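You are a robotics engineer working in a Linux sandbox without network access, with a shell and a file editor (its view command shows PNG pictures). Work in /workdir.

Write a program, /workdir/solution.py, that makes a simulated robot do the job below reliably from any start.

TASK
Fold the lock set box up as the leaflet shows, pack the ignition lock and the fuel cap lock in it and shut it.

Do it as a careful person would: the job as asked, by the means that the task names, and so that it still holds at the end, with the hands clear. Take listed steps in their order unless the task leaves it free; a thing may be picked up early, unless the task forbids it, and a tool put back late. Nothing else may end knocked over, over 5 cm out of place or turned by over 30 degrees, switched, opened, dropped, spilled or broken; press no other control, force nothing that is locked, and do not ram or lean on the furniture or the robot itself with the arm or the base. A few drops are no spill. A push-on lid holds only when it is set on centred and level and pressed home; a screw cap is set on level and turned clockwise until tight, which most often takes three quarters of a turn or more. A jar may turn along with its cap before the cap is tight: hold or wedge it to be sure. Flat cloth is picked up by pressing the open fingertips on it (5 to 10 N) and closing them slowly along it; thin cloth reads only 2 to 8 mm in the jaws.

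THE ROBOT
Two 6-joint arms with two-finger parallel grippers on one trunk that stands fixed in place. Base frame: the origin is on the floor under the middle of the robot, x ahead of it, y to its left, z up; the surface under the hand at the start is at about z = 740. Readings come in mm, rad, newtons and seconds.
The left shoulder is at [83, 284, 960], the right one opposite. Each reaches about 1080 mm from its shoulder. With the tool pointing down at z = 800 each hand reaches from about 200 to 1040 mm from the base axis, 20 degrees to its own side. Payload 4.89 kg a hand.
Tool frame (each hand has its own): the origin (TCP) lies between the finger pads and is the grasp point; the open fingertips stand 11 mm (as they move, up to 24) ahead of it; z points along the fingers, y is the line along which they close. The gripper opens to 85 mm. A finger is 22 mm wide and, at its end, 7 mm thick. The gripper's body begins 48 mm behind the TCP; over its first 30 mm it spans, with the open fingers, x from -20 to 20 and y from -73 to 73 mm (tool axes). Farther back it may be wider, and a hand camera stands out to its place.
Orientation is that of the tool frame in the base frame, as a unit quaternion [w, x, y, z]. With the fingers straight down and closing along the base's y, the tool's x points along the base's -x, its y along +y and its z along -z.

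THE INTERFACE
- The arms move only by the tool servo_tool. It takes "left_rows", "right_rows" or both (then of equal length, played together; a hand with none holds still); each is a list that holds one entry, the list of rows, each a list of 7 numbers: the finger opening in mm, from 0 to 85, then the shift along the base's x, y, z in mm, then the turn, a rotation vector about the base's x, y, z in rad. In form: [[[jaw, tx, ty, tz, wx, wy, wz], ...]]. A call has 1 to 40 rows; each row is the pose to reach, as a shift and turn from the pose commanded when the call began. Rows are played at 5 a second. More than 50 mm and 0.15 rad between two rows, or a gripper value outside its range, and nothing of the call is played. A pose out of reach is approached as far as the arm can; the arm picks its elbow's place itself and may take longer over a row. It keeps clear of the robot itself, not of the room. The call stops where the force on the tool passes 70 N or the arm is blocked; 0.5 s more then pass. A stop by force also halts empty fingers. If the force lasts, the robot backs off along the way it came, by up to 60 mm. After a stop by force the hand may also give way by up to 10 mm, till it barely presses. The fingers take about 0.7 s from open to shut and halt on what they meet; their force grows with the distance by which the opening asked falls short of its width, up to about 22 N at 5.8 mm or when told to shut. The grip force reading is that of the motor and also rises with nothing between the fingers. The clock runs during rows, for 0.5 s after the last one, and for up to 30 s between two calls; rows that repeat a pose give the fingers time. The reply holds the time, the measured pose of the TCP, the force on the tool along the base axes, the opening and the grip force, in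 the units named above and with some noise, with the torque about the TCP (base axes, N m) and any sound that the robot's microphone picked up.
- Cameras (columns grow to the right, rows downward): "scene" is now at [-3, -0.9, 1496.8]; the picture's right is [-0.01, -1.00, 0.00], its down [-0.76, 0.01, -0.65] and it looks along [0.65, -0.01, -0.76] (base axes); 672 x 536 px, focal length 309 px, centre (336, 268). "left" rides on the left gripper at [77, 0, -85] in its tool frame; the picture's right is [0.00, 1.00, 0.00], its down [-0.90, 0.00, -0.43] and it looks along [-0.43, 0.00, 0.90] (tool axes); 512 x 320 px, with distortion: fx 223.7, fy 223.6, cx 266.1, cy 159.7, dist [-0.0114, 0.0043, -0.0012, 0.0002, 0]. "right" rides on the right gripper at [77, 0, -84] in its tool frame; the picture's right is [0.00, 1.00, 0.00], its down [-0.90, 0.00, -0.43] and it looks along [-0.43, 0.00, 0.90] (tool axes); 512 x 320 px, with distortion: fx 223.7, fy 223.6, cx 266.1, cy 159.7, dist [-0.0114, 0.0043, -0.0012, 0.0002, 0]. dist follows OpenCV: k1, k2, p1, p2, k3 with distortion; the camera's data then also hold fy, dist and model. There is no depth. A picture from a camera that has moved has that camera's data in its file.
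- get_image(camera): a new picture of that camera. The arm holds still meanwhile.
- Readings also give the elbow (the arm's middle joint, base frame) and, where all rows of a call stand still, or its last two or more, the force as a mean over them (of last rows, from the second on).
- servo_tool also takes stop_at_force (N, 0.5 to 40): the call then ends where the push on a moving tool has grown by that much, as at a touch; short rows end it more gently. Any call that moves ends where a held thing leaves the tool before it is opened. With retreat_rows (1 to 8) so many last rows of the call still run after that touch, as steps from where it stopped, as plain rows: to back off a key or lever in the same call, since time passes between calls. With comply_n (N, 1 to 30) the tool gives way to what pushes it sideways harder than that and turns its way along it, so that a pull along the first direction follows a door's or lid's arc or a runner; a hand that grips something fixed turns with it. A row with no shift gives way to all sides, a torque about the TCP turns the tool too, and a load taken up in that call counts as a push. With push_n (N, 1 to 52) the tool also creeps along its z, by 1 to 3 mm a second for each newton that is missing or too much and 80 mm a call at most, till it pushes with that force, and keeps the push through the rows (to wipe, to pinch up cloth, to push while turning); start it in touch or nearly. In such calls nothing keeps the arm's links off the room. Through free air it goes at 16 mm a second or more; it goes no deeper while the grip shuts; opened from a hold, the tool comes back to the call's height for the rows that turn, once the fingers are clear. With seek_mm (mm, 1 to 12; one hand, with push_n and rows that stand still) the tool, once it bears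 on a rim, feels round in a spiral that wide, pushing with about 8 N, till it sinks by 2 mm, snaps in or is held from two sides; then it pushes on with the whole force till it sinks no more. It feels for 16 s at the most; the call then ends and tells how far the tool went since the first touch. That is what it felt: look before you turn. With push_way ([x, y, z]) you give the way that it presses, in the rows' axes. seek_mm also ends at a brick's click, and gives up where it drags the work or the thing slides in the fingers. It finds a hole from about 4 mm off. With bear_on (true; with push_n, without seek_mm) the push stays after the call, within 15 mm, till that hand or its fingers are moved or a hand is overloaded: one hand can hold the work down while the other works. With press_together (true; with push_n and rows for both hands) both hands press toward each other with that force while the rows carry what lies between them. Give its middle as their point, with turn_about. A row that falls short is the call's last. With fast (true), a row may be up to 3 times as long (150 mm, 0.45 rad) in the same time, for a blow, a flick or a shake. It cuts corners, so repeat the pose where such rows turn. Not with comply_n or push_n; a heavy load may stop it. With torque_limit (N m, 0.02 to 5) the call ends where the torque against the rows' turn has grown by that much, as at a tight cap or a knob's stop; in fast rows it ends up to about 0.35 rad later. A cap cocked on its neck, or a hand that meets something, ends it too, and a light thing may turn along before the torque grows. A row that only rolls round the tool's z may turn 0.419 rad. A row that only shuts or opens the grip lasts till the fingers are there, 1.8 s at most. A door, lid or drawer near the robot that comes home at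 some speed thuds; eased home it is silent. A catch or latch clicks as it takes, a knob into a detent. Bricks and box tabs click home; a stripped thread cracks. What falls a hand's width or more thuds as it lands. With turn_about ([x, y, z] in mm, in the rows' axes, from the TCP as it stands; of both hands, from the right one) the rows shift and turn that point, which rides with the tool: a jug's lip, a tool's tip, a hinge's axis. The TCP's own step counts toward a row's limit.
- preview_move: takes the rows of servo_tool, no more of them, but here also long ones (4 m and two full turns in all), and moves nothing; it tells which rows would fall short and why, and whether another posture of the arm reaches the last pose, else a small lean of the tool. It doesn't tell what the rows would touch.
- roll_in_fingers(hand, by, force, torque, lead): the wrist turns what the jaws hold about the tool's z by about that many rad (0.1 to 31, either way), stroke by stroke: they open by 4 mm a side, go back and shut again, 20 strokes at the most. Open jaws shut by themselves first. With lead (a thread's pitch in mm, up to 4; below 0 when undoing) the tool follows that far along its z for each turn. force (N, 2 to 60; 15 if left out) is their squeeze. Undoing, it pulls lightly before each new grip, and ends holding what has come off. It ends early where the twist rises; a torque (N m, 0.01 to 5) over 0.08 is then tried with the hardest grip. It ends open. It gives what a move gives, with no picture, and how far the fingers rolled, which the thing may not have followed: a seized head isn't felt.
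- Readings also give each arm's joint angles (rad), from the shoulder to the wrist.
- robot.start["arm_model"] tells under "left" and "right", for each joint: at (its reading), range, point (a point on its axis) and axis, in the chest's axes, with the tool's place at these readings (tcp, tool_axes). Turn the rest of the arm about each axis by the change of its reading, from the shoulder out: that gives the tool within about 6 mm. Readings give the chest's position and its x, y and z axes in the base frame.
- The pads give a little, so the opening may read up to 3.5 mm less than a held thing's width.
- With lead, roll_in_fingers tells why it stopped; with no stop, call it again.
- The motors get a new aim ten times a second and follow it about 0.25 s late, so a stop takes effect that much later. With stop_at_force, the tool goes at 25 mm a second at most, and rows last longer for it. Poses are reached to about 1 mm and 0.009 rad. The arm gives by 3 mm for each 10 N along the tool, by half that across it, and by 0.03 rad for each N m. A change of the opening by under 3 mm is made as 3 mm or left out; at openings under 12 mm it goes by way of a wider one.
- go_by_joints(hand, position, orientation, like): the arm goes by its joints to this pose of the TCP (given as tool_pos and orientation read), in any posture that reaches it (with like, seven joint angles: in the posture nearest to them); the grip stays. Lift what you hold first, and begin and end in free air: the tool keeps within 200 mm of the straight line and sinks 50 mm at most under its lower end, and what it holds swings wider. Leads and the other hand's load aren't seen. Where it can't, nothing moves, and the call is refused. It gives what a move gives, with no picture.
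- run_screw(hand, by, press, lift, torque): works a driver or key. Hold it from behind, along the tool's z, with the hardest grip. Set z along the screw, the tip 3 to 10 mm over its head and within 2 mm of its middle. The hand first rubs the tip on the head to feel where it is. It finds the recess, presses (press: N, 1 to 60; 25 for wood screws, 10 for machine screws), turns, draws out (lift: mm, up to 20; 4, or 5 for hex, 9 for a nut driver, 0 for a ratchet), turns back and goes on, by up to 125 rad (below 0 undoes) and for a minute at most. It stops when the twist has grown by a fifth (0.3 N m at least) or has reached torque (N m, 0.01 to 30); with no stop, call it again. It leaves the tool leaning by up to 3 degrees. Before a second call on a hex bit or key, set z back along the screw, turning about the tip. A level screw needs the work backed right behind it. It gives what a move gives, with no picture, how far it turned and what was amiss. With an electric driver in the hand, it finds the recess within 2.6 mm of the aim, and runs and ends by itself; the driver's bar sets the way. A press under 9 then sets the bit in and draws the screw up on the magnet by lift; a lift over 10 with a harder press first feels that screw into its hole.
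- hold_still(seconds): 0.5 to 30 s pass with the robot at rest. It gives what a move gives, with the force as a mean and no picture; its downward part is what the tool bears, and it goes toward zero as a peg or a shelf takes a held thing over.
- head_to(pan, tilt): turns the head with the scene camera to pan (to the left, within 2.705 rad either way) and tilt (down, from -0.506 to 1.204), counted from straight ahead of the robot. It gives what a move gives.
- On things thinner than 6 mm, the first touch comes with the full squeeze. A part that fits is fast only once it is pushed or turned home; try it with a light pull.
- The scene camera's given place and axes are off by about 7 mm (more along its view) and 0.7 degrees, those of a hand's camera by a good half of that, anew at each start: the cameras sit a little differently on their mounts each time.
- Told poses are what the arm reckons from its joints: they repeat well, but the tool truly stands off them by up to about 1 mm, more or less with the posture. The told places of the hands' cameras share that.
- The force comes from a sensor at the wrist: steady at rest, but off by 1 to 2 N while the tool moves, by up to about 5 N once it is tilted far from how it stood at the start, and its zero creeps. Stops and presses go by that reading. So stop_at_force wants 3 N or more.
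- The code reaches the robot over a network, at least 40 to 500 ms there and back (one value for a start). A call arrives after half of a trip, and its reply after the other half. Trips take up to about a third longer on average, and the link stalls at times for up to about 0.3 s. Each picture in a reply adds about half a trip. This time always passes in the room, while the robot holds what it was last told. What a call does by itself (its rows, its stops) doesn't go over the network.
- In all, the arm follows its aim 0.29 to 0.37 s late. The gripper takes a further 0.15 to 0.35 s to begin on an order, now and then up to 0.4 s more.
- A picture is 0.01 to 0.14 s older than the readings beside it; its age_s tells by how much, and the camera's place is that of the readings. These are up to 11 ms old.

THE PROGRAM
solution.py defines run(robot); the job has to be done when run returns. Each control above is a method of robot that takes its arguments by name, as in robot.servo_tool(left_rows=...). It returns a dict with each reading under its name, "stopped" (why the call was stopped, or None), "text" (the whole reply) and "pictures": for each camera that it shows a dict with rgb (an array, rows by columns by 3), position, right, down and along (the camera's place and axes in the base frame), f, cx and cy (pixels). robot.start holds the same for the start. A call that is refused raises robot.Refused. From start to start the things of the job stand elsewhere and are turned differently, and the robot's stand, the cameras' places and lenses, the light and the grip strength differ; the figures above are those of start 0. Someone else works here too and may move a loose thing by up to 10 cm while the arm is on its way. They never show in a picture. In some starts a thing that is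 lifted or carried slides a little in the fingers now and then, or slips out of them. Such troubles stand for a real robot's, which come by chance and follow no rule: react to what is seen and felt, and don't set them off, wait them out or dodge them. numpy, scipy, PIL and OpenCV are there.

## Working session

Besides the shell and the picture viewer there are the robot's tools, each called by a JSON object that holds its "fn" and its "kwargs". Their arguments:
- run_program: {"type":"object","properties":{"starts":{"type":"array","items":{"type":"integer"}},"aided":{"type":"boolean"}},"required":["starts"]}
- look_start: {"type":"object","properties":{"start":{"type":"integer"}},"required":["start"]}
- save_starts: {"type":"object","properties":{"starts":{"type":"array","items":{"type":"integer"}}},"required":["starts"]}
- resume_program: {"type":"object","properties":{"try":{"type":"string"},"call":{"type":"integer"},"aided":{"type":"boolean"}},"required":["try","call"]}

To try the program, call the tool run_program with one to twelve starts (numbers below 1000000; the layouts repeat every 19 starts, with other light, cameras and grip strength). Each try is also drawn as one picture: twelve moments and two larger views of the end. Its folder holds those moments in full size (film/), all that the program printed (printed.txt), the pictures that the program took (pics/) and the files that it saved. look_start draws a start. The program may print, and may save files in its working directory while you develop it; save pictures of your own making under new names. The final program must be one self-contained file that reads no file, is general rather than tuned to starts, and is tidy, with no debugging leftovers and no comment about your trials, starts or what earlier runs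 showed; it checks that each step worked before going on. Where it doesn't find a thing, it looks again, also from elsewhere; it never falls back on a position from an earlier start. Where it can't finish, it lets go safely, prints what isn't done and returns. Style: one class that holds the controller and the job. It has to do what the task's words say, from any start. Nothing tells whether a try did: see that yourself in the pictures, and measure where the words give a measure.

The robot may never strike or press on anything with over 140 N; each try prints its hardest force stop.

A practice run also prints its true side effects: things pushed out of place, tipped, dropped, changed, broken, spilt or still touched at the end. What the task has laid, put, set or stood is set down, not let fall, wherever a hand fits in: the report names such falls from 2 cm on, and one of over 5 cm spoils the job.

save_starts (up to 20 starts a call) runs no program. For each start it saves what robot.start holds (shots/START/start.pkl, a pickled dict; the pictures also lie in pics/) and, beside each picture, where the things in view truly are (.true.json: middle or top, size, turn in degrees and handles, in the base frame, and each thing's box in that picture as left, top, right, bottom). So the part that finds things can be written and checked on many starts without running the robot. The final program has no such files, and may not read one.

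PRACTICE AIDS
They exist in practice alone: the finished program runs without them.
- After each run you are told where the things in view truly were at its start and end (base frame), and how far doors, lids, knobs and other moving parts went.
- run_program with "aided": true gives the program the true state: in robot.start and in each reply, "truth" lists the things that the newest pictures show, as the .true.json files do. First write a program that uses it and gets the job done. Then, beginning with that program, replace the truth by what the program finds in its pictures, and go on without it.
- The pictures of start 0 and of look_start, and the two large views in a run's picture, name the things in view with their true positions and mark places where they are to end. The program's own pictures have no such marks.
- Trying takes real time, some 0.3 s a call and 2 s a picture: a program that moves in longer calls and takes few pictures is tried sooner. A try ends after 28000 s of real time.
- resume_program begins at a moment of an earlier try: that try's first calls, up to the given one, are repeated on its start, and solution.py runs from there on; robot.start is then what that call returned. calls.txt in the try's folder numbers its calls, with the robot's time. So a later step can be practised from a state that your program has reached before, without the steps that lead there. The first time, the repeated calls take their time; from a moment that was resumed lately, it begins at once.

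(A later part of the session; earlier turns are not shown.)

```bash
cd /workdir && ls && wc -l src/*.py dev/*.py && cat src/1_head.py src/2_*.py
```

```text
__pycache__
dev
lg
mk
pics
runs
shots
sl
solution.py
src
start0
v
   98 src/1_head.py
  141 src/2_motion.py
  164 src/3_model.py
  152 src/4_see.py
  125 src/5_place.py
  177 src/6_fold.py
  137 src/7_locks.py
   95 src/8_shut.py
  110 dev/base.py
   63 dev/devlog.py
   13 dev/exp.py
   11 dev/geo.py
   22 dev/h.py
   14 dev/mont.py
  164 dev/ops.py
   15 dev/ortho_all.py
    8 dev/res.py
   12 dev/t1.py
   15 dev/t2.py
   28 dev/truth.py
 1564 total
"""Folds the lock set box, packs the ignition lock and the fuel cap lock in it and shuts it.

Lengths are in mm, forces in N and angles in degrees. Most poses are given in the box's frame:
the origin lies on the table under the middle of the floor panel, a runs across the box, away
from the robot, b runs toward the lid and z up. The frame is mirrored when the lid lies to the
robot's right, so that one set of moves serves both ways round.
"""
import itertools
import re

import cv2
import numpy as np
from scipy import ndimage
from scipy.optimize import least_squares
from scipy.spatial.transform import Rotation

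HANDS = ("left", "right")
X, Y, Z = np.eye(3)
FINGERS_DOWN = np.diag([-1.0, 1.0, -1.0])
CAMERA_ON_TOOL = np.array([77.0, 0.0, -85.0])
MOUNT_SPREAD = {"scene": [5, 5, 8, 0.6, 0.6, 0.6], **{hand: [3, 3, 4, 0.35, 0.35, 0.35] for hand in HANDS}}
UPRIGHT_REACH = 900.0
TABLE_Z = 740.0
CARD = 3.0

# The map of the table: cells of MAP_CELL mm, rows along the base's x and columns along its y.
MAP_CELL = 3.0
MAP = np.stack(np.meshgrid(np.arange(270, 1170, MAP_CELL), np.arange(-780, 780, MAP_CELL), indexing="ij"), -1)

# For each lock: the width at which it is gripped, the radius of a circle round it, its weight,
# its place in the box and the hand's azimuth when it is set down there.
LOCKS = {
    "ignition lock": {"width": 30, "radius": 55, "weight": 2.9, "place": (-30, 3), "azimuth": 230},
    "fuel cap lock": {"width": 56, "radius": 28, "weight": 1.6, "place": (46, 2), "azimuth": 180},
}

# The part of the table that the box and the fingers need while the box is folded.
WORK_AREA = [(-30, -225), (30, -225), (100, -180), (172, -130), (172, 130), (160, 235), (80, 295), (25, 335),
             (-25, 335), (-80, 295), (-160, 235), (-172, 130), (-172, -130), (-100, -180)]

# Pairs of opposite edges by which two fingertips can slide the flat blank: a point and its outward normal.
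BLANK_GRIPS = [(((0, -170), (0, -1)), ((0, 284.5), (0, 1)))] + [
    (((-140, b), (-1, 0)), ((140, b), (1, 0))) for b in (40, 0, -40)]

# The flat blank: for each panel its parent, a point on its crease, the way in which it leaves
# the crease and its outline. Panels ending in + or - come as a mirrored pair.
MIDDLE_PANELS = {
    "floor": (None, (0, 0), (0, 1), [(91.5, -69), (91.5, 69)]),
    "front": ("floor", (0, -69), (0, -1), [(93, -117), (93, -69)]),
    "rim": ("front", (0, -117), (0, -1), [(89, -124), (89, -117)]),
    "inner": ("rim", (0, -124), (0, -1),
              [(33, -170), (36, -173.3), (66, -173.3), (69, -170), (86.3, -170), (89, -124)]),
    "back": ("floor", (0, 69), (0, 1), [(93, 69), (93, 117)]),
    "lid": ("back", (0, 117), (0, 1), [(87, 117), (87, 245)]),
    "flap": ("lid", (0, 245), (0, 1), [(82.5, 245), (71, 284.5)]),
}
PAIRED_PANELS = {
    "side": ("floor", (91.5, 0), (1, 0), [(91.5, -65.6), (140, -65.6), (140, 65.6), (91.5, 65.6)]),
    "front ear": ("side", (0, -65.6), (0, -1),
                  [(94.5, -65.6), (94.5, -125.7), (128.5, -125.7), (138, -105), (138, -65.6)]),
    "back ear": ("side", (0, 65.6), (0, 1), [(94.5, 65.6), (138, 65.6), (138, 101.5), (128.5, 122), (94.5, 122)]),
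    "wing": ("lid", (87, 0), (1, 0),
             [(87, 124), (98, 126.5), (110, 137.5), (119, 151), (127.2, 168), (127.2, 223.5), (87, 239)]),
}


def sin(deg):
    return np.sin(np.radians(deg))


def cos(deg):
    return np.cos(np.radians(deg))


def wrap(deg, period=360):
    return (deg + period / 2) % period - period / 2


def turn(axis, deg):
    return Rotation.from_rotvec(np.asarray(axis, float) * np.radians(deg)).as_matrix()


def rotvec(matrix):
    return Rotation.from_matrix(matrix).as_rotvec()


def tool(camera=180, lean=0, toward=0):
    """Fingers down, the camera on the side of azimuth `camera`, the hand leaning `toward` an azimuth."""
    return turn([-sin(toward), cos(toward), 0], lean) @ turn(Z, camera - 180) @ FINGERS_DOWN


def finger_length(opening):
    """How far the fingertips stand ahead of the TCP."""
    return np.sqrt(57.5 ** 2 - (opening / 2 - 5.5) ** 2) - 33.2


class LockSetPacker:
    """The controller of both arms and the job. A step that cannot be done raises RuntimeError."""

    def __init__(self, robot):
        self.robot = robot
        self.reply = robot.start
        self.sounds = ""
        self.rise = {hand: 0.0 for hand in HANDS}
        self.aim = {hand: self.measured(hand) for hand in HANDS}
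        self.shoulders = {hand: self.shoulder(hand) for hand in HANDS}
        self.mounts = {camera: np.zeros(6) for camera in ("scene",) + HANDS}
        self.calibrated = False
        self.mirror, self.front_hand, self.lid_hand = 1, "right", "left"
        self.box = np.array([700.0, 0.0, 0.0])
        self.angles = {}
        self.table_edge = self.clearance = self.floor_room = None
        self.loose = []
        self.build_model()

    # ------------------------------------------------------------------ readings

    def call(self, name, **arguments):
        reply = getattr(self.robot, name)(**arguments)
        if "left_tool_pos" in reply:
            self.reply = reply
        self.sounds += " ".join(re.findall(r"heard: (.*)", reply["text"]))
        return reply

    def picture(self, camera):
        pic = dict(self.call("get_image", camera=camera)["pictures"][camera], name=camera)
        pic["position"] = pic["position"] - Z * self.rise.get(camera, 0.0)
        return pic

    def shoulder(self, hand):
        """Where the arm's first, upright axis stands."""
        start = self.robot.start
        point = np.array(start["arm_model"][hand]["point"][0])
        return (start["chest position"] + point @ np.array(start["chest axes"]))[:2]

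    def measured(self, hand):
        w, x, y, z = self.reply[hand + "_orientation"]
        return (np.array(self.reply[hand + "_tool_pos"]) - Z * self.rise[hand],
                Rotation.from_quat([x, y, z, w]).as_matrix(), float(np.clip(self.opening(hand), 0, 85)))

    def opening(self, hand):
        return self.reply[hand + "_gripper_width"]

    def force(self, hand):
        """The force on the tool in the box's frame."""
        force = self.reply.get(hand + "_mean force", self.reply[hand + "_contact_force"])
        return np.array(force) @ self.box_axes(self.box)[0]

    def tip(self, hand, edge=(0, 0, 0)):
        """Where the fingertips are in the box's frame; `edge` is a point beside their middle."""
        position, matrix, opening = self.measured(hand)
        axes, origin = self.box_axes(self.box)
        return (position + matrix @ [edge[0], edge[1] * self.mirror, edge[2] + finger_length(opening)] - origin) @ axes

    # ------------------------------------------------------------------ moving

    def at(self, point, matrix, jaw=0, edge=(0, 0, 0), box=None):
        """The pose (TCP, axes, opening) that puts the fingertips at a point of the box's frame."""
        axes, origin = self.box_axes(self.box if box is None else box)
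        matrix = axes @ matrix @ np.diag([1, self.mirror, 1])
        offset = [edge[0], edge[1] * self.mirror, edge[2] + finger_length(jaw)]
        return origin + axes @ np.asarray(point, float) - matrix @ offset, matrix, jaw

    def reach_lean(self, hand, point):
        """The turn that leans a hand toward its shoulder as far as it takes to reach this point."""
        way = self.shoulders[hand] - point[:2]
        far = np.linalg.norm(way)
        return turn([-way[1] / far, way[0] / far, 0], np.clip((far - UPRIGHT_REACH) / 4.5, 0, 28))

    def move(self, paths, step=40, holding=False, **limits):
        """Takes each hand in `paths` through its poses, in rows of `step` mm at most.

        Returns False if the move ended early at a touch that was asked for, or because what the
        hand was `holding` left it."""
        rows = {hand: [self.aim[hand]] for hand in paths}
        for goals in zip(*paths.values()):
            legs = [(rows[hand], *rows[hand][-1][:2], *goal) for hand, goal in zip(paths, goals)]
            count = int(max(max(np.linalg.norm(p1 - p0) / step, np.linalg.norm(rotvec(r1 @ r0.T)) / 0.13)
                            for _, p0, r0, p1, r1, _ in legs)) + 1
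            for row, p0, r0, p1, r1, jaw in legs:
                spin = np.degrees(rotvec(r1 @ r0.T))
                row += [(p0 + (p1 - p0) * t, turn(spin, t) @ r0, jaw) for t in np.arange(1, count + 1) / count]
        done, total, restarts = 1, len(next(iter(rows.values()))), 0
        while done < total:
            batch = {hand: [[float(jaw), *(p - self.aim[hand][0]).tolist(), *rotvec(r @ self.aim[hand][1].T).tolist()]
                            for p, r, jaw in rows[hand][done:done + 40]] for hand in rows}
            count = min(next((i for i, row in enumerate(part) if np.linalg.norm(row[4:]) > 2.6), len(part))
                        for part in batch.values())
            stopped = self.call("servo_tool", **{hand + "_rows": [batch[hand][:count]] for hand in rows},
                                **limits)["stopped"]
            if not stopped:
                done += count
                self.aim.update({hand: rows[hand][done - 1] for hand in rows})
                continue
            self.aim.update({hand: self.measured(hand)[:2] + (rows[hand][done][2],) for hand in rows})
            if "stop_at_force" in limits or (holding and "left the tool" in stopped):
                return False
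            restarts += 1
            if "left the tool" not in stopped or restarts > 8:
                raise RuntimeError("a move was stopped: " + stopped)
            row = re.search(r"row (\d+)", stopped)
            done += max(int(row.group(1)) - 1, 0) if row else 0
        return True

    def go(self, hand, *poses, **options):
        return self.move({hand: poses}, **options)

    def shift(self, hand, by=(0, 0, 0), jaw=None, **options):
        position, matrix, opening = self.aim[hand]
        position = position + self.box_axes(self.box)[0] @ np.asarray(by, float)
        return self.go(hand, (position, matrix, opening if jaw is None else jaw), **options)

    def wait(self, seconds):
        self.call("hold_still", seconds=seconds)

    def lifted(self, hand, height):
        """The hand's pose, raised if need be until the fingertips are this high over the table."""
        position, matrix, jaw = self.aim[hand]
        return position + Z * max(height - self.tip(hand)[2], 0), matrix, jaw

    def aside(self, hand):
        return np.array([480.0, np.sign(self.shoulders[hand][1]) * 500, TABLE_Z + 360]), FINGERS_DOWN, 85

    def stand_aside(self, *hands):
        self.move({hand: [self.lifted(hand, 150), self.aside(hand)] for hand in hands or HANDS}, step=48)

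    def view_pose(self, hand, point, height, camera=180, lean=0):
        """The pose from which the hand's camera, `height` over the table, has this point in clear view."""
        matrix = tool(camera, lean, camera + 180)
        for _ in range(2):
            sight = matrix @ [-sin(12), 0, cos(12)]
            position = np.array([*point[:2], TABLE_Z]) + sight * height / sight[2] - matrix @ CAMERA_ON_TOOL
            pose, matrix = (position, matrix, 85), self.reach_lean(hand, position) @ matrix
        return pose

    def look_from(self, poses):
        """Brings the hands to these poses, lets them settle and takes a picture with each."""
        self.move({hand: [self.lifted(hand, 100), pose, pose, pose] for hand, pose in poses.items()})
        return [self.picture(hand) for hand in poses]
```

```bash
cd /workdir && cat src/3_*.py src/4_*.py
```

```text
    # ------------------------------------------------------------------ model of the box

    def build_model(self):
        """Sets up the panels, a map of which panel lies where, and points along the cut edges."""
        self.panels = {}
        for name, (parent, point, way, half) in MIDDLE_PANELS.items():
            self.panels[name] = (parent, point, way, half + [(-u, v) for u, v in half[::-1]])
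        for name, (parent, point, way, outline) in PAIRED_PANELS.items():
            for s, tag in ((1, "+"), (-1, "-")):
                self.panels[name + tag] = (parent + tag * (parent in PAIRED_PANELS), (s * point[0], point[1]),
                                           (s * way[0], way[1]), [(s * u, v) for u, v in outline[::s]])
        self.panel_map = np.zeros((1200, 1200), np.uint8)
        for k, panel in enumerate(self.panels.values()):
            cv2.fillPoly(self.panel_map, [np.int32((np.array(panel[3]) + 300) * 32)], k + 1, shift=4)
        self.edges = {}
        for name, panel in self.panels.items():
            corners = np.array(panel[3], float)
            points, outward = [], []
            for p, q in zip(corners, np.roll(corners, -1, 0)):
                length = np.linalg.norm(q - p)
                count = int(length / 4.5)
                points += [p + (q - p) * (i + 1) / (count + 1) for i in range(count)]
                outward += [np.array([q[1] - p[1], p[0] - q[0]]) / length] * count
            points, outward = np.array(points), np.array(outward)
            cut = self.panel_at(points + 1.2 * outward) == 0
            self.edges[name] = np.pad(points[cut], ((0, 0), (0, 1))), np.pad(outward[cut], ((0, 0), (0, 1)))

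    def panel_at(self, points):
        cells = np.clip(np.nan_to_num((points[..., :2] + 300) * 2 + 0.5), 0, 1199).astype(int)
        return self.panel_map[cells[..., 1], cells[..., 0]]

    def box_axes(self, pose):
        return turn(Z, pose[2]) @ np.diag([self.mirror, 1.0, 1.0]), np.array([pose[0], pose[1], TABLE_Z])

    def panel_frames(self, pose, angles):
        """For each panel the map from the flat blank's middle plane to the base frame."""
        axes, origin = self.box_axes(pose)
        frames = {}
        for name, (parent, point, way, _) in self.panels.items():
            matrix, shift = frames.get(parent, (axes, origin + Z * CARD / 2))
            if angles.get(name):
                bend, point = turn([way[1], -way[0], 0], angles[name]), np.array([*point, 0.0])
                matrix, shift = matrix @ bend, shift + matrix @ (point - bend @ point)
            frames[name] = matrix, shift
        return frames

    def cast(self, frames, eye, rays):
        """The number of the first panel on each ray (0 for none) and how far along the ray it lies."""
        first, nearest = np.zeros(rays.shape[:-1], int), np.full(rays.shape[:-1], np.inf)
        for k, (matrix, shift) in enumerate(frames.values()):
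            start, ways = (eye - shift) @ matrix, rays @ matrix
            far = -start[2] / np.where(abs(ways[..., 2]) < 1e-9, 1e-9, ways[..., 2])
            hit = (self.panel_at(start + ways * far[..., None]) == k + 1) & (far > 0) & (far < nearest)
            first[hit], nearest[hit] = k + 1, far[hit]
        return first, nearest

    # ------------------------------------------------------------------ cameras

    def camera_frame(self, pic, mount=None):
        """The camera's axes and place, corrected for how it sits on its mount."""
        mount = self.mounts[pic["name"]] if mount is None else mount
        axes = np.column_stack([pic["right"], pic["down"], pic["along"]])
        return axes @ turn(mount[3:], 1), pic["position"] + axes @ mount[:3]

    def project(self, pic, points, mount=None):
        axes, eye = self.camera_frame(pic, mount)
        seen = (points - eye) @ axes
        depth = np.maximum(seen[..., 2], 1.0)
        x, y = np.clip(seen[..., 0] / depth, -2, 2), np.clip(seen[..., 1] / depth, -2, 2)
        k1, k2, p1, p2, k3 = pic.get("dist", np.zeros(5))
        r2 = x * x + y * y
        k = 1 + r2 * (k1 + r2 * (k2 + r2 * k3))
        x, y = x * k + 2 * p1 * x * y + p2 * (r2 + 2 * x * x), y * k + p1 * (r2 + 2 * y * y) + 2 * p2 * x * y
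        return np.stack([pic["cx"] + pic["f"] * x, pic["cy"] + pic.get("fy", pic["f"]) * y], -1)

    def rays(self, pic, pixels):
        lens = np.array([[pic["f"], 0, pic["cx"]], [0, pic.get("fy", pic["f"]), pic["cy"]], [0, 0, 1]])
        flat = cv2.undistortPoints(np.float64(pixels).reshape(-1, 1, 2), lens, np.float64(pic.get("dist", np.zeros(5))))
        return np.pad(flat[:, 0], ((0, 0), (0, 1)), constant_values=1) @ self.camera_frame(pic)[0].T

    @staticmethod
    def sample(pic, pixels):
        """The colours at these pixels; black outside the picture."""
        pixels = np.float32(pixels)
        return cv2.remap(np.float32(pic["rgb"]), pixels[..., 0], pixels[..., 1], cv2.INTER_LINEAR)

    @staticmethod
    def is_card(rgb):
        r, g, b = np.moveaxis(rgb, -1, 0)
        return (r - b > 0.12 * r + 5) & (r > 0.96 * g)

    # ------------------------------------------------------------------ finding the box

    def edge_points(self, frames, eye, names):
        """Points on the cut edges as they show from this eye, and the edges' directions."""
        points, along = [], []
        for name in names:
            (matrix, shift), (flat, outward) = frames[name], self.edges[name]
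            to_eye = (eye - shift) @ matrix - flat
            face = np.sign(to_eye[:, 2]) * (np.sum(to_eye * outward, 1) < 0)
            points.append((flat + np.outer(face, Z) * CARD / 2) @ matrix.T + shift)
            along.append(np.cross(Z, outward) @ matrix.T)
        return np.vstack(points), np.vstack(along)

    def match_outline(self, pic, frames, names, window):
        """Finds the box's outline in a picture within `window` mm of where it is expected.

        Gives which edge points were found, their pixels, their normals in the picture and how
        many should have been in view."""
        eye = self.camera_frame(pic)[1]
        points, along = self.edge_points(frames, eye, names)
        pixels = self.project(pic, points)
        normal = (self.project(pic, points + along) - pixels)[:, ::-1] * [1, -1]
        normal /= np.linalg.norm(normal, axis=1, keepdims=True) + 1e-9
        scale = pic["f"] / np.median(np.linalg.norm(points - eye, axis=1))
        gap = 1.5 + 2.5 * scale
        behind, ahead = (self.cast(frames, eye, self.rays(pic, pixels + s * gap * normal))[0] > 0 for s in (-1, 1))
        normal[ahead] *= -1
        reach = int(np.ceil(2 + window * scale))
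        steps = np.arange(-reach - 3, reach + 3.1, 0.5)
        colours = self.sample(pic, pixels[:, None] + steps[:, None] * normal[:, None])
        brightness = colours.max(-1)
        shown = (behind != ahead) & (brightness[:, len(steps) // 2 - 4:len(steps) // 2 + 5].max(1) > 45)
        slope = -ndimage.gaussian_filter1d(colours @ [2.0, -1.0, -1.0], 1.6, axis=1, order=1)
        card = self.is_card(colours)
        allowed = card[:, :-12] & (brightness[:, 12:] > 35) & (brightness.min(1, keepdims=True) > 0)
        best = 6 + np.argmax(slope[:, 6:-6] * allowed, 1)
        rows = np.arange(len(best))
        before, peak, after = (slope[rows, best + k] for k in (-1, 0, 1))
        found = shown & allowed[rows, best - 6] & (peak > 4) & (peak >= before) & (peak >= after)
        offset = steps[best] + 0.25 * (before - after) / np.minimum(before - 2 * peak + after, -1e-6)
        return found, (pixels + offset[:, None] * normal)[found], normal[found], int(shown.sum())

    def fit_box(self, pics, pose, names, calibrate=False, still=False, windows=(14, 7, 3, 2)):
        """Fits the box's place (x, y, turn) to the outlines of these panels in the pictures.

        With `calibrate` the cameras' mounts are fitted too, with `still` only they. Gives the place
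        and the share of the outline that agrees with it."""
        cameras = sorted({pic["name"] for pic in pics}) if calibrate else []
        spread = np.concatenate([[1e-3 if still else 1e3] * 3] + [MOUNT_SPREAD[name] for name in cameras])
        expected = np.concatenate([pose, np.zeros(6 * len(cameras))])
        x = np.concatenate([pose] + [self.mounts[name] for name in cameras])
        for window in windows:
            frames = self.panel_frames(x[:3], self.angles)
            matches = [self.match_outline(pic, frames, names, window) for pic in pics]
            if sum(len(match[1]) for match in matches) < 15:
                return np.array(pose, float), 0.0
            axes, origin = self.box_axes(x[:3])
            local = [(self.edge_points(frames, self.camera_frame(pic)[1], names)[0][match[0]] - origin) @ axes
                     for pic, match in zip(pics, matches)]

            def errors(x):
                axes, origin = self.box_axes(x[:3])
                mounts = dict(zip(cameras, x[3:].reshape(-1, 6)))
                return np.concatenate([
                    np.sum((self.project(pic, points @ axes.T + origin, mounts.get(pic["name"])) - pixels) * normal, 1)
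                    for pic, points, (_, pixels, normal, _) in zip(pics, local, matches)])

            for _ in range(3):
                weight = 1 / np.sqrt(1 + (errors(x) / (0.25 * window)) ** 2)
                x = least_squares(lambda x: np.r_[errors(x) * weight, (x - expected) / spread], x, method="lm").x
            self.mounts.update(zip(cameras, x[3:].reshape(-1, 6)))
        return x[:3], np.sum(abs(errors(x)) < 1.5) / max(sum(match[3] for match in matches), 30)

    def flat_panels(self):
        """The panels that still lie flat on the table, and the tray's walls once they are locked."""
        flat = set()
        for name, panel in self.panels.items():
            if not self.angles.get(name) and (panel[0] is None or panel[0] in flat):
                flat.add(name)
        walls = ("front", "rim", "side+", "side-") if self.angles.get("inner") == 90 else ()
        return [name for name in self.panels if name in flat or name in walls]

    def top_view(self, pic, grid, height=0):
        """What a picture shows on a level grid, which of it is the box, and the pixels behind it."""
        points = np.dstack([grid, np.full(grid.shape[:2], TABLE_Z + height)])
        eye, pixels = self.camera_frame(pic)[1], self.project(pic, points)
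        box = self.cast(self.panel_frames(self.box, self.angles), eye, points - eye)[0] > 0
        return self.sample(pic, pixels), box, pixels

    def search_box(self, pic):
        """Looks for the box's shape all over the head camera's picture and takes its place if it fits."""
        grid, eye = MAP[::2, ::2], self.camera_frame(pic)[1]
        warmth = np.float32(self.top_view(pic, grid)[0] @ [2.0, -1.0, -1.0])
        patch = np.stack(np.meshgrid(*[np.arange(-55, 56) * 2 * MAP_CELL] * 2, [TABLE_Z], indexing="ij"), -1)[:, :, 0]
        rays = patch + [*self.box[:2], 0] - eye
        found = []
        for yaw in self.box[2] + np.arange(-180, 180, 4):
            shape = self.cast(self.panel_frames([*self.box[:2], yaw], self.angles), eye, rays)[0] > 0
            ring = ndimage.binary_dilation(shape, iterations=4) & ~shape
            score = cv2.filter2D(warmth, -1, np.float32(shape / shape.sum() - ring / ring.sum()))
            found.append((score.max(), *grid.reshape(-1, 2)[score.argmax()], wrap(yaw)))
        pose, agreement = self.fit_box([pic], max(found)[1:], list(self.panels))
        if agreement > 0.4:
            self.box = pose
        return agreement > 0.4

    def foreign(self, top, box):
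        """Where a top view shows neither the green table nor the box's card."""
        top = cv2.GaussianBlur(top, (0, 0), 1.2)
        green = top @ [-1.0, 2.0, -1.0] > 0.068 * top.sum(-1)
        return ~green & ~(ndimage.binary_dilation(box, iterations=3) & self.is_card(top))

    @staticmethod
    def blobs(mask, grid):
        """The patches of a mask that are big enough for a lock: their middles, headings and lengths."""
        cell = abs(grid[1, 0, 0] - grid[0, 0, 0])
        labels, count = ndimage.label(ndimage.binary_opening(mask, iterations=int(4 / cell)))
        found = []
        for k in range(1, count + 1):
            points = grid[labels == k]
            if len(points) * cell ** 2 > 700:
                axes = np.linalg.svd(points - points.mean(0), full_matrices=False)[2]
                low, high = np.percentile(points @ axes.T, [0.5, 99.5], axis=0)
                found.append({"middle": (low + high) / 2 @ axes, "length": high[0] - low[0],
                              "heading": np.degrees(np.arctan2(axes[0, 1], axes[0, 0]))})
        return found

    def map_table(self, pic):
        """Finds the table's edges, the room that the furniture leaves and the loose things."""
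        top, box, _ = self.top_view(pic, MAP)
        other = self.foreign(top, box)
        x, y = MAP[:, 0, 0], MAP[0, :, 1]
        across = np.nanmedian(np.where(box, np.nan, top[..., 1])[:, abs(y) < 450], axis=1)
        self.table_edge = x[np.argmax(ndimage.gaussian_filter1d(across, 1, order=1) * (x > 330) * (x < 720))]
        along = np.median((top[..., 1] * ~other)[abs(x - self.table_edge - 170) < 130], axis=0)
        along = ndimage.gaussian_filter1d(along, 1, order=1) * (abs(y) > 400)
        other &= ~(self.is_card(top) & (x < self.table_edge + 40)[:, None])
        other |= (y <= y[np.argmax(along * (y < 0))]) | (y >= y[np.argmin(along * (y > 0))])
        other &= (x > self.table_edge + 10)[:, None]
        large = cv2.morphologyEx(np.uint8(other), cv2.MORPH_OPEN, np.ones((29, 29), np.uint8))
        fixed = other & ndimage.binary_dilation(large, iterations=8)
        self.clearance = ndimage.distance_transform_edt(~fixed) * MAP_CELL
        self.floor_room = np.minimum(self.clearance, ndimage.distance_transform_edt(~box) * MAP_CELL)
        eye = self.camera_frame(pic)[1]
        self.loose = []
        for blob in self.blobs(other & ~fixed, MAP):
            blob["middle"] += (eye[:2] - blob["middle"]) * 17 / (eye[2] - TABLE_Z)
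            if 35 < blob["length"] < 170 and self.stretch(blob["middle"]) < 1050:
                self.loose.append(blob)

    def stretch(self, point):
        """How far the nearer arm has to reach for a point."""
        return min(np.linalg.norm(point[:2] - shoulder) for shoulder in self.shoulders.values())

    @staticmethod
    def on_map(values, points):
        cells = np.clip(np.round((np.asarray(points)[..., :2] - MAP[0, 0]) / MAP_CELL), 0, np.array(MAP.shape[:2]) - 1)
        return values[cells[..., 0].astype(int), cells[..., 1].astype(int)]

    def survey(self):
        """Takes the hands out of the way and maps the table with the head camera."""
        self.stand_aside()
        for pan, tilt in ((0, 0.85), (0.3, 0.75), (-0.3, 0.95)):
            self.call("head_to", pan=pan, tilt=tilt)
            pic = self.picture("scene")
            if self.search_box(pic):
                self.map_table(pic)
                return pic
        raise RuntimeError("the box is nowhere to be seen")

    def look_at_box(self):
        """A picture from each hand, one over either half of the box."""
        axes, origin = self.box_axes(self.box)
        middle = origin + axes[:, 1] * 65
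        return self.look_from({hand: self.view_pose(hand, middle + Y * np.sign(self.shoulders[hand][1]) * 135, 270)
                               for hand in HANDS})

    def locate_box(self):
        """Finds the box afresh with all three cameras, and what else is on the table."""
        for _ in range(3):
            scene = self.survey()
            pics = self.look_at_box()
            pose, agreement = self.fit_box(pics, self.box, self.flat_panels(), windows=(40, 20, 10, 5, 3))
            if agreement > 0.4:
                self.box = pose
                self.fit_mounts(pics, scene)
                return pics
        raise RuntimeError("the hands' cameras do not find the box")

    def fit_mounts(self, pics, scene=None):
        """Brings the cameras into agreement about the flat blank, and the map with them."""
        if not self.angles and not self.calibrated:
            self.box = self.fit_box(pics, self.box, list(self.panels), calibrate=True, windows=(8, 4, 2))[0]
        if scene is not None:
            if not self.angles:
                self.fit_box([scene], self.box, list(self.panels), calibrate=True, windows=(40, 20, 10, 5), still=True)
            self.map_table(scene)

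    def calibrate(self):
        """Looks at the flat blank from three sides with each hand, which shows how the cameras sit."""
        axes, origin = self.box_axes(self.box)
        pics = []
        for hand in HANDS:
            self.stand_aside()
            for camera, aim in ((95, 45), (180, 25), (265, 45)):
                point = origin + axes[:, 1] * 55 + aim * np.array([cos(camera), sin(camera), 0])
                if camera == 95:
                    self.go(hand, self.view_pose(hand, point, 280))
                pics += self.look_from({hand: self.view_pose(hand, point, 280, camera, 8)})
        self.stand_aside()
        mounts = dict(self.mounts)
        pose, agreement = self.fit_box(pics, self.box, list(self.panels), calibrate=True)
        self.calibrated = agreement > 0.7
        self.box, self.mounts = (pose, self.mounts) if self.calibrated else (self.box, mounts)
        return self.calibrated

    def inspect(self):
        """Looks at the box from above and follows it if it has moved. Gives the pictures."""
        pics = self.look_at_box()
        pose, agreement = self.fit_box(pics, self.box, self.flat_panels(), windows=(10, 5, 3, 2))
        if agreement < 0.5:
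            return self.locate_box()
        self.box = pose
        return pics
```

```bash
cd /workdir && cat src/5_*.py src/6_*.py
```

```text
    # ------------------------------------------------------------------ laying the blank out for folding

    def feel_table(self):
        """Touches a free spot of the table with each hand, which tells at what height it reads there."""
        room = np.minimum(self.floor_room, MAP[..., 0] - self.table_edge)
        for blob in self.loose:
            room = np.minimum(room, np.linalg.norm(MAP - blob["middle"], axis=-1) - 55)
        for hand in HANDS:
            wanted = [self.table_edge + 120, np.sign(self.shoulders[hand][1]) * 250]
            spot = MAP.reshape(-1, 2)[np.argmax(np.minimum(room, 70) * 10 - np.linalg.norm(MAP - wanted, axis=-1))]

            def over(height):
                return np.array([*spot, TABLE_Z + height + finger_length(0)]), FINGERS_DOWN, 0

            self.go(hand, over(130), over(50), over(50))
            if not self.go(hand, over(-12), step=3, stop_at_force=5) and abs(self.tip(hand)[2]) < 10:
                self.rise[hand] += self.tip(hand)[2]
                self.aim[hand] = self.measured(hand)[:2] + (0,)
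            self.go(hand, over(50))
            self.stand_aside(hand)

    def choose_way_round(self):
        self.mirror = 1 if abs(wrap(self.box[2])) <= 90 else -1
        self.lid_hand, self.front_hand = HANDS[::self.mirror]

    def laid_out(self):
        """Whether the box lies where both hands reach all of it and the table bears it."""
        x, y, yaw = self.box
        return (abs(x - self.table_edge - 171) < 9 and -135 < y * self.mirror < 5
                and abs(wrap(yaw - 90 * (1 - self.mirror))) < 4)

    def in_base(self, points, box):
        axes, origin = self.box_axes(box)
        return np.asarray(points, float)[..., :2] @ axes[:2, :2].T + origin[:2]

    def slide_path(self, goal, bulge):
        """Places of the blank on its way to the goal, swerving toward the robot by `bulge`."""
        swing = wrap(goal[2] - self.box[2])
        start, end = self.in_base((0, 55), self.box), self.in_base((0, 55), goal)
        path = []
        for t in np.linspace(0, 1, 8 + int((np.linalg.norm(end - start) + 4 * abs(swing) + 2 * bulge) / 12)):
            yaw = self.box[2] + swing * t
            middle = start + (end - start) * t - [bulge * sin(180 * t), 0]
            path.append(np.array([*(middle - self.in_base((0, 55), (0, 0, yaw))), yaw]))
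        return path

    def room_beside(self, path, fingers=()):
        """For each cell of the map, how far it is from the blank's way and from the work area at its end."""
        taken = np.zeros(MAP.shape[:2], np.uint8)
        outline = np.vstack([panel[3] for panel in self.panels.values()]
                            + [np.add(finger, corner) for finger in fingers for corner in ((12, 12), (-12, -12))])
        for shape in [self.in_base(outline, box) for box in path] + [self.in_base(WORK_AREA, path[-1])]:
            cv2.fillConvexPoly(taken, cv2.convexHull(np.int32((shape - MAP[0, 0])[:, ::-1] / MAP_CELL + 0.5)), 1)
        return cv2.distanceTransform(1 - taken, cv2.DIST_L2, 5) * MAP_CELL

    def plan_slide(self):
        """Chooses the goal, the path and the grip, and lists the loose things that are in the way."""
        outline = np.vstack([points for points, _ in self.edges.values()])
        plans = []
        for side, bulge, grip in itertools.product((-65, -45, -85, -25, -105), (0, 30, 70), BLANK_GRIPS):
            goal = np.array([self.table_edge + 171, side * self.mirror, 90 * (1 - self.mirror)])
            path = self.slide_path(goal, bulge)
            fingers = [np.add(point, np.multiply(normal, 16)) for point, normal in grip]
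            tracks = np.array([self.in_base(fingers, box) for box in path])
            hands = HANDS if np.mean(tracks[:, 0, 1] - tracks[:, 1, 1]) > 0 else HANDS[::-1]
            gaps = np.array([self.on_map(self.clearance, self.in_base(outline, box)).min() for box in path])
            reach = max(np.linalg.norm(tracks[:, k] - self.shoulders[hand], axis=1).max() for k, hand in enumerate(hands))
            work = max(np.linalg.norm(self.in_base(point, goal) - self.shoulders[hand])
                       for hand, point in ((self.front_hand, (159, -25)), (self.lid_hand, (135, 90))))
            room = self.room_beside(path, fingers)
            blocking = [blob for blob in self.loose if self.on_map(room, blob["middle"]) < blob["length"] / 2 + 20]
            cost = (20 * max(min(gaps[0], 20) - gaps.min(), 0) + 20 * max(35 - self.on_map(self.clearance, tracks).min(), 0)
                    + 20 * max(self.table_edge + 15 - tracks[..., 0].min(), 0) + max(reach - UPRIGHT_REACH, 0)
                    + 10 * max(work - UPRIGHT_REACH, 0) + 30 * len(blocking) + 0.3 * abs(side + 65) + 0.2 * bulge
                    + 10 * BLANK_GRIPS.index(grip))
            plans.append((cost, path, dict(zip(hands, grip)), blocking, room))
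        return min(plans, key=lambda plan: plan[0])[1:]

    def slide_blank(self, path, grip):
        """Pinches the flat blank between the sides of both hands' fingertips and slides it along the path."""
        axes = self.box_axes(path[len(path) // 2])[0]

        def poses(box, gap, height):
            for hand, (point, normal) in grip.items():
                way = 1 if (axes @ [*normal, 0])[0] < 0 else -1
                matrix = tool(np.degrees(np.arctan2(way * normal[1], way * normal[0])))
                place = (*np.add(point, np.multiply(normal, gap)), height)
                own = self.box_axes(box)[0]
                lean = own.T @ self.reach_lean(hand, self.at(place, matrix, box=box)[0] + 11 * own @ [*normal, 0]) @ own
                yield self.at(place, lean @ matrix, edge=(-11 * way, 0, 0), box=box)

        def both(stations, **options):
            self.move(dict(zip(grip, zip(*[poses(*station) for station in stations]))), **options)

        both([(path[0], 10, 140), (path[0], 10, 60), (path[0], 10, 60)])
        pose, agreement = self.fit_box([self.picture(hand) for hand in grip], self.box, self.flat_panels())
        if agreement > 0.3 and np.linalg.norm((pose - self.box) * [1, 1, 4]) < 9:
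            both([(path[0], 10, 12)])
            both([(path[0], 10, -0.7), (path[0], -1.5, -0.7)], step=4)
            if max(self.tip(hand)[2] for hand in grip) < 1.5:
                both([(box, -1.5, -0.7) for box in path])
                self.box = path[-1]
            both([(self.box, 8, -0.7), (self.box, 8, 10)], step=4)
        both([(self.box, 10, 140)])

    def lay_out_blank(self):
        """Slides the blank to the middle of the table, square to the robot, and clears the room round it."""
        self.locate_box()
        self.feel_table()
        for _ in range(9):
            self.choose_way_round()
            if self.laid_out():
                path, grip, room = None, None, self.room_beside([self.box])
                blocking = [blob for blob in self.loose if self.on_map(room, blob["middle"]) < blob["length"] / 2 + 12]
            else:
                path, grip, blocking, room = self.plan_slide()
            if blocking:
                self.park(blocking[0], room)
            elif path:
                self.slide_blank(path, grip)
            elif self.calibrated or (self.calibrate() and self.laid_out()):
                return
            self.locate_box()
        raise RuntimeError("the blank could not be laid out for folding")

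    # ------------------------------------------------------------------ folding

    def hold_down(self, hand, point, matrix, force):
        """Pins the card to the table with the shut fingertips."""
        self.go(hand, self.at((*point, 90), matrix), self.at((*point, 14), matrix))
        before = self.force(hand)
        self.go(hand, self.at((*point, CARD - force / 2.2), matrix), step=4)
        change = self.force(hand) - before
        if change[2] < 0.4 * force:
            raise RuntimeError("the holding finger does not bear on the card")
        self.shift(hand, (0.35 * change[0], 0.35 * change[1], 0))

    def crease_pose(self, crease, way, matrix, out, up):
        """The pose with the finger's inner face `out` from a crease, in the panel's way, and `up` over it."""
        way = np.array([*way, 0.0])
        return self.at(np.array([*crease, CARD / 2]) + way * out + Z * up, matrix, edge=-11 * way @ matrix)

    def pry(self, hand, crease, way, width, matrix, angle=60, grip=16):
        """Raises a flat panel by its cut edge, pressing toward the crease. Gives the crease's place as felt."""
        def pose(out, up):
            return self.crease_pose(crease, way, matrix, out, up)

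        def arc(angle, radius):
            return pose(radius * cos(angle), radius * sin(angle) - 1.5 * cos(angle))

        self.go(hand, pose(width + 8, 90), pose(width + 8, 8))
        before, radius = self.force(hand), width - 4
        self.go(hand, pose(width + 7, -2), pose(width + 3, -2), pose(radius, -2), step=3)
        for _ in range(4):
            missing = grip - (self.force(hand) - before)[:2] @ way
            if missing < 2:
                break
            radius -= min(missing / 2.4, 4)
            self.go(hand, pose(radius, -2), step=2)
        error = (self.tip(hand, -11 * np.array([*way, 0]) @ matrix)[:2] - crease) @ way - width + 0.7
        crease, radius = np.add(crease, np.multiply(way, error)), radius - error
        self.go(hand, *[arc(a, radius) for a in range(5, angle + 1, 5)])
        self.go(hand, arc(angle - 5, width + 6), arc(45, width + 14), arc(10, width + 14), step=8)
        return crease

    def overbend(self, hand, crease, way, width, matrix, angle, dwell):
        """Pushes a raised panel over to `angle` and keeps it there, so that it springs back to upright."""
        def pose(a):
            if a <= 90:
                return self.crease_pose(crease, way, matrix, width * cos(a) + 1.5 * sin(a), width * sin(a) - 12)
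            radius = width - 12
            return self.crease_pose(crease, way, matrix, radius * cos(a) + 1.5 * sin(a), radius * sin(a) - 1.5 * cos(a))

        self.go(hand, *[pose(a) for a in [*np.arange(30, angle, 8), angle]])
        if dwell:
            self.wait(dwell)
        self.go(hand, *[pose(a) for a in np.arange(angle - 10, 60, -10)],
                self.crease_pose(crease, way, matrix, width / 2 + 8, 90))

    def fold_up(self, hand, crease, way, width, matrix, angle, dwell, grip=16):
        crease = self.pry(hand, crease, way, width, matrix, grip=grip)
        self.overbend(hand, crease, way, width, matrix, angle, dwell)

    def fold_sides(self):
        self.inspect()
        self.go(self.front_hand, self.at((0, -200, 140), tool()))
        self.hold_down(self.lid_hand, (0, 25), tool(180, 35, 90), 26)
        for s in (-1, 1):
            self.fold_up(self.front_hand, (s * 91.5, -25), (s, 0), 48.5, tool(), 149, 10)
        self.go(self.front_hand, self.at((0, -160, 120), tool()))
        self.let_go(self.lid_hand, 55)
        self.angles.update({"side+": 90, "side-": 90})

    def let_go(self, hand, back):
        """Lifts a holding finger off the card and draws it back along b."""
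        point, (_, matrix, _) = self.tip(hand), self.aim[hand]
        matrix = self.box_axes(self.box)[0].T @ matrix @ np.diag([1, self.mirror, 1])
        self.go(hand, self.at((*point[:2], 14), matrix), self.at((point[0], point[1] + back, 110), matrix))

    def swing_ear(self, hand, side, end, angle, dwell):
        """Swings an ear of a standing side into the tray."""
        def pose(a, gap=0, height=14):
            along, out = np.array([-side * sin(a), end * cos(a)]), np.array([side * cos(a), end * sin(a)])
            point = np.array([side * 94, end * 65.5]) + 42 * along + out * (1.5 + gap + abs(out) @ [11, 14])
            return self.at((*point, height), tool())

        self.go(hand, pose(0, 18, 74), pose(0, 18))
        self.go(hand, *[pose(a) for a in np.linspace(0, angle, 19)])
        self.wait(dwell)
        self.go(hand, *[pose(a) for a in np.linspace(angle, 60, 8)], pose(60, 5, 74))

    def fold_ears(self):
        for name, end, hand, holder in (("front ear", -1, self.front_hand, self.lid_hand),
                                        ("back ear", 1, self.lid_hand, self.front_hand)):
            self.inspect()
            self.go(hand, self.at((0, end * 160, 120), tool()))
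            self.hold_down(holder, (0, -end * 25), tool(180, 35, -end * 90), 14)
            for side in (1, -1):
                self.swing_ear(hand, side, end, 150, 4)
            self.go(hand, self.at((0, end * 160, 120), tool()))
            self.let_go(holder, -end * 45)
            self.angles.update({name + "+": 90, name + "-": 90})

    def fold_front(self):
        """Raises the front wall, rolls its inner half over the ears and presses the tabs into their slots."""
        hand, holder, holding = self.front_hand, self.lid_hand, tool(180, 38, 90)
        self.inspect()
        self.go(hand, self.at((0, -200, 120), tool(-90)))
        self.hold_down(holder, (0, -92), holding, 22)
        self.pry(hand, (0, -120.5), (0, -1), 49.5, tool(-90), 65, 15)
        self.go(hand, self.at((0, -210, 14), tool(180, 20, -90)))
        self.let_go(holder, 42)
        self.hold_down(holder, (0, 45), holding, 18)

        raising = tool(-90, 20, -90)
        self.go(hand, self.at((0, -200, 14), raising))
        self.go(hand, *[self.at((0, -69 - 88 * cos(a), 8 + 72 * sin(a)), raising) for a in range(0, 91, 10)], step=10)
        self.go(hand, self.at((0, -58, 80), raising), self.at((0, -48, 74), raising))
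        self.go(hand, self.at((0, -90, 84), raising), self.at((0, -150, 84), raising), step=15)

        def jaws(b, z, opening, lean=20):
            return self.at((40, b, z), tool(180, lean, -90), opening, edge=(0, opening / 2, 0))

        roll = [jaws(-65 + 36 * sin(a) - 1.5 * cos(a), 53 + 36 * cos(a) + 1.5 * sin(a), opening, lean)
                for a, opening, lean in ((60, 56, 20), (75, 53, 20), (90, 47, 20), (105, 43, 15), (120, 39, 10),
                                         (135, 33, 5), (150, 25, 0), (165, 17, 0))]
        self.go(hand, jaws(-150, 80, 56))
        self.go(hand, jaws(-100, 78, 56), jaws(-50, 78, 56), step=10)
        self.go(hand, *roll[:6], step=4)
        self.go(hand, *roll[6:], step=4)
        self.let_go(holder, 15)
        self.go(hand, self.at((40, -65.5, 18), tool(), 7))
        self.wait(1)
        locked = self.press_tabs_home()
        self.shift(hand, jaw=30)
        self.shift(hand, (0, 0, 80))
        if not locked:
            raise RuntimeError("the inner wall's tabs did not click into their slots")
        self.angles.update({"front": 90, "rim": 90, "inner": 90})

    def press_tabs_home(self):
        """Presses on the rim of the wall that the other hand pinches. True if the tabs were heard to click."""
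        hand, leaning = self.lid_hand, tool(180, 35, 180)

        def press(z):
            return self.at((-55, -64.5, z), leaning, edge=(11, 0, 0))

        self.sounds = ""
        self.go(hand, self.at((-55, 60, 100), leaning), press(75))
        for opening in (14, 14, None):
            before = self.force(hand)
            self.go(hand, press(56))
            for z in range(49, 20, -3):
                self.go(hand, press(z), step=2)
                if "click" in self.sounds or (self.force(hand) - before)[2] > 50:
                    break
            if "click" in self.sounds:
                self.go(hand, press(max(z - 9, 26)), step=2)
                self.wait(3)
            self.go(hand, press(75), step=10)
            if "click" in self.sounds or opening is None:
                break
            self.shift(self.front_hand, jaw=opening)
            self.shift(self.front_hand, jaw=5)
        self.go(hand, self.at((-55, 100, 100), leaning))
        return "click" in self.sounds

    def fold_lid_flaps(self):
        hand, holder, holding = self.lid_hand, self.front_hand, tool(180, 35, -90)
        self.inspect()
        self.move({holder: [self.at((0, -20, 140), holding)], hand: [self.at((0, 260, 140), tool())]})
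        self.hold_down(holder, (0, 157), holding, 22)
        for s in (-1, 1):
            self.fold_up(hand, (s * 87, 205), (s, 0), 40, tool(), 164, 10, grip=14)
        self.go(hand, self.at((60, 300, 120), tool()), self.at((0, 300, 120), tool(90)))
        self.let_go(holder, 0)
        self.hold_down(holder, (0, 178), holding, 24)
        self.fold_up(hand, (0, 245), (0, 1), 39, tool(90), 110, 0, grip=18)
        self.let_go(holder, -20)
        self.go(holder, self.at((0, -65, 140), tool()))
        self.angles.update({"wing+": 94, "wing-": 94, "flap": 52})
```

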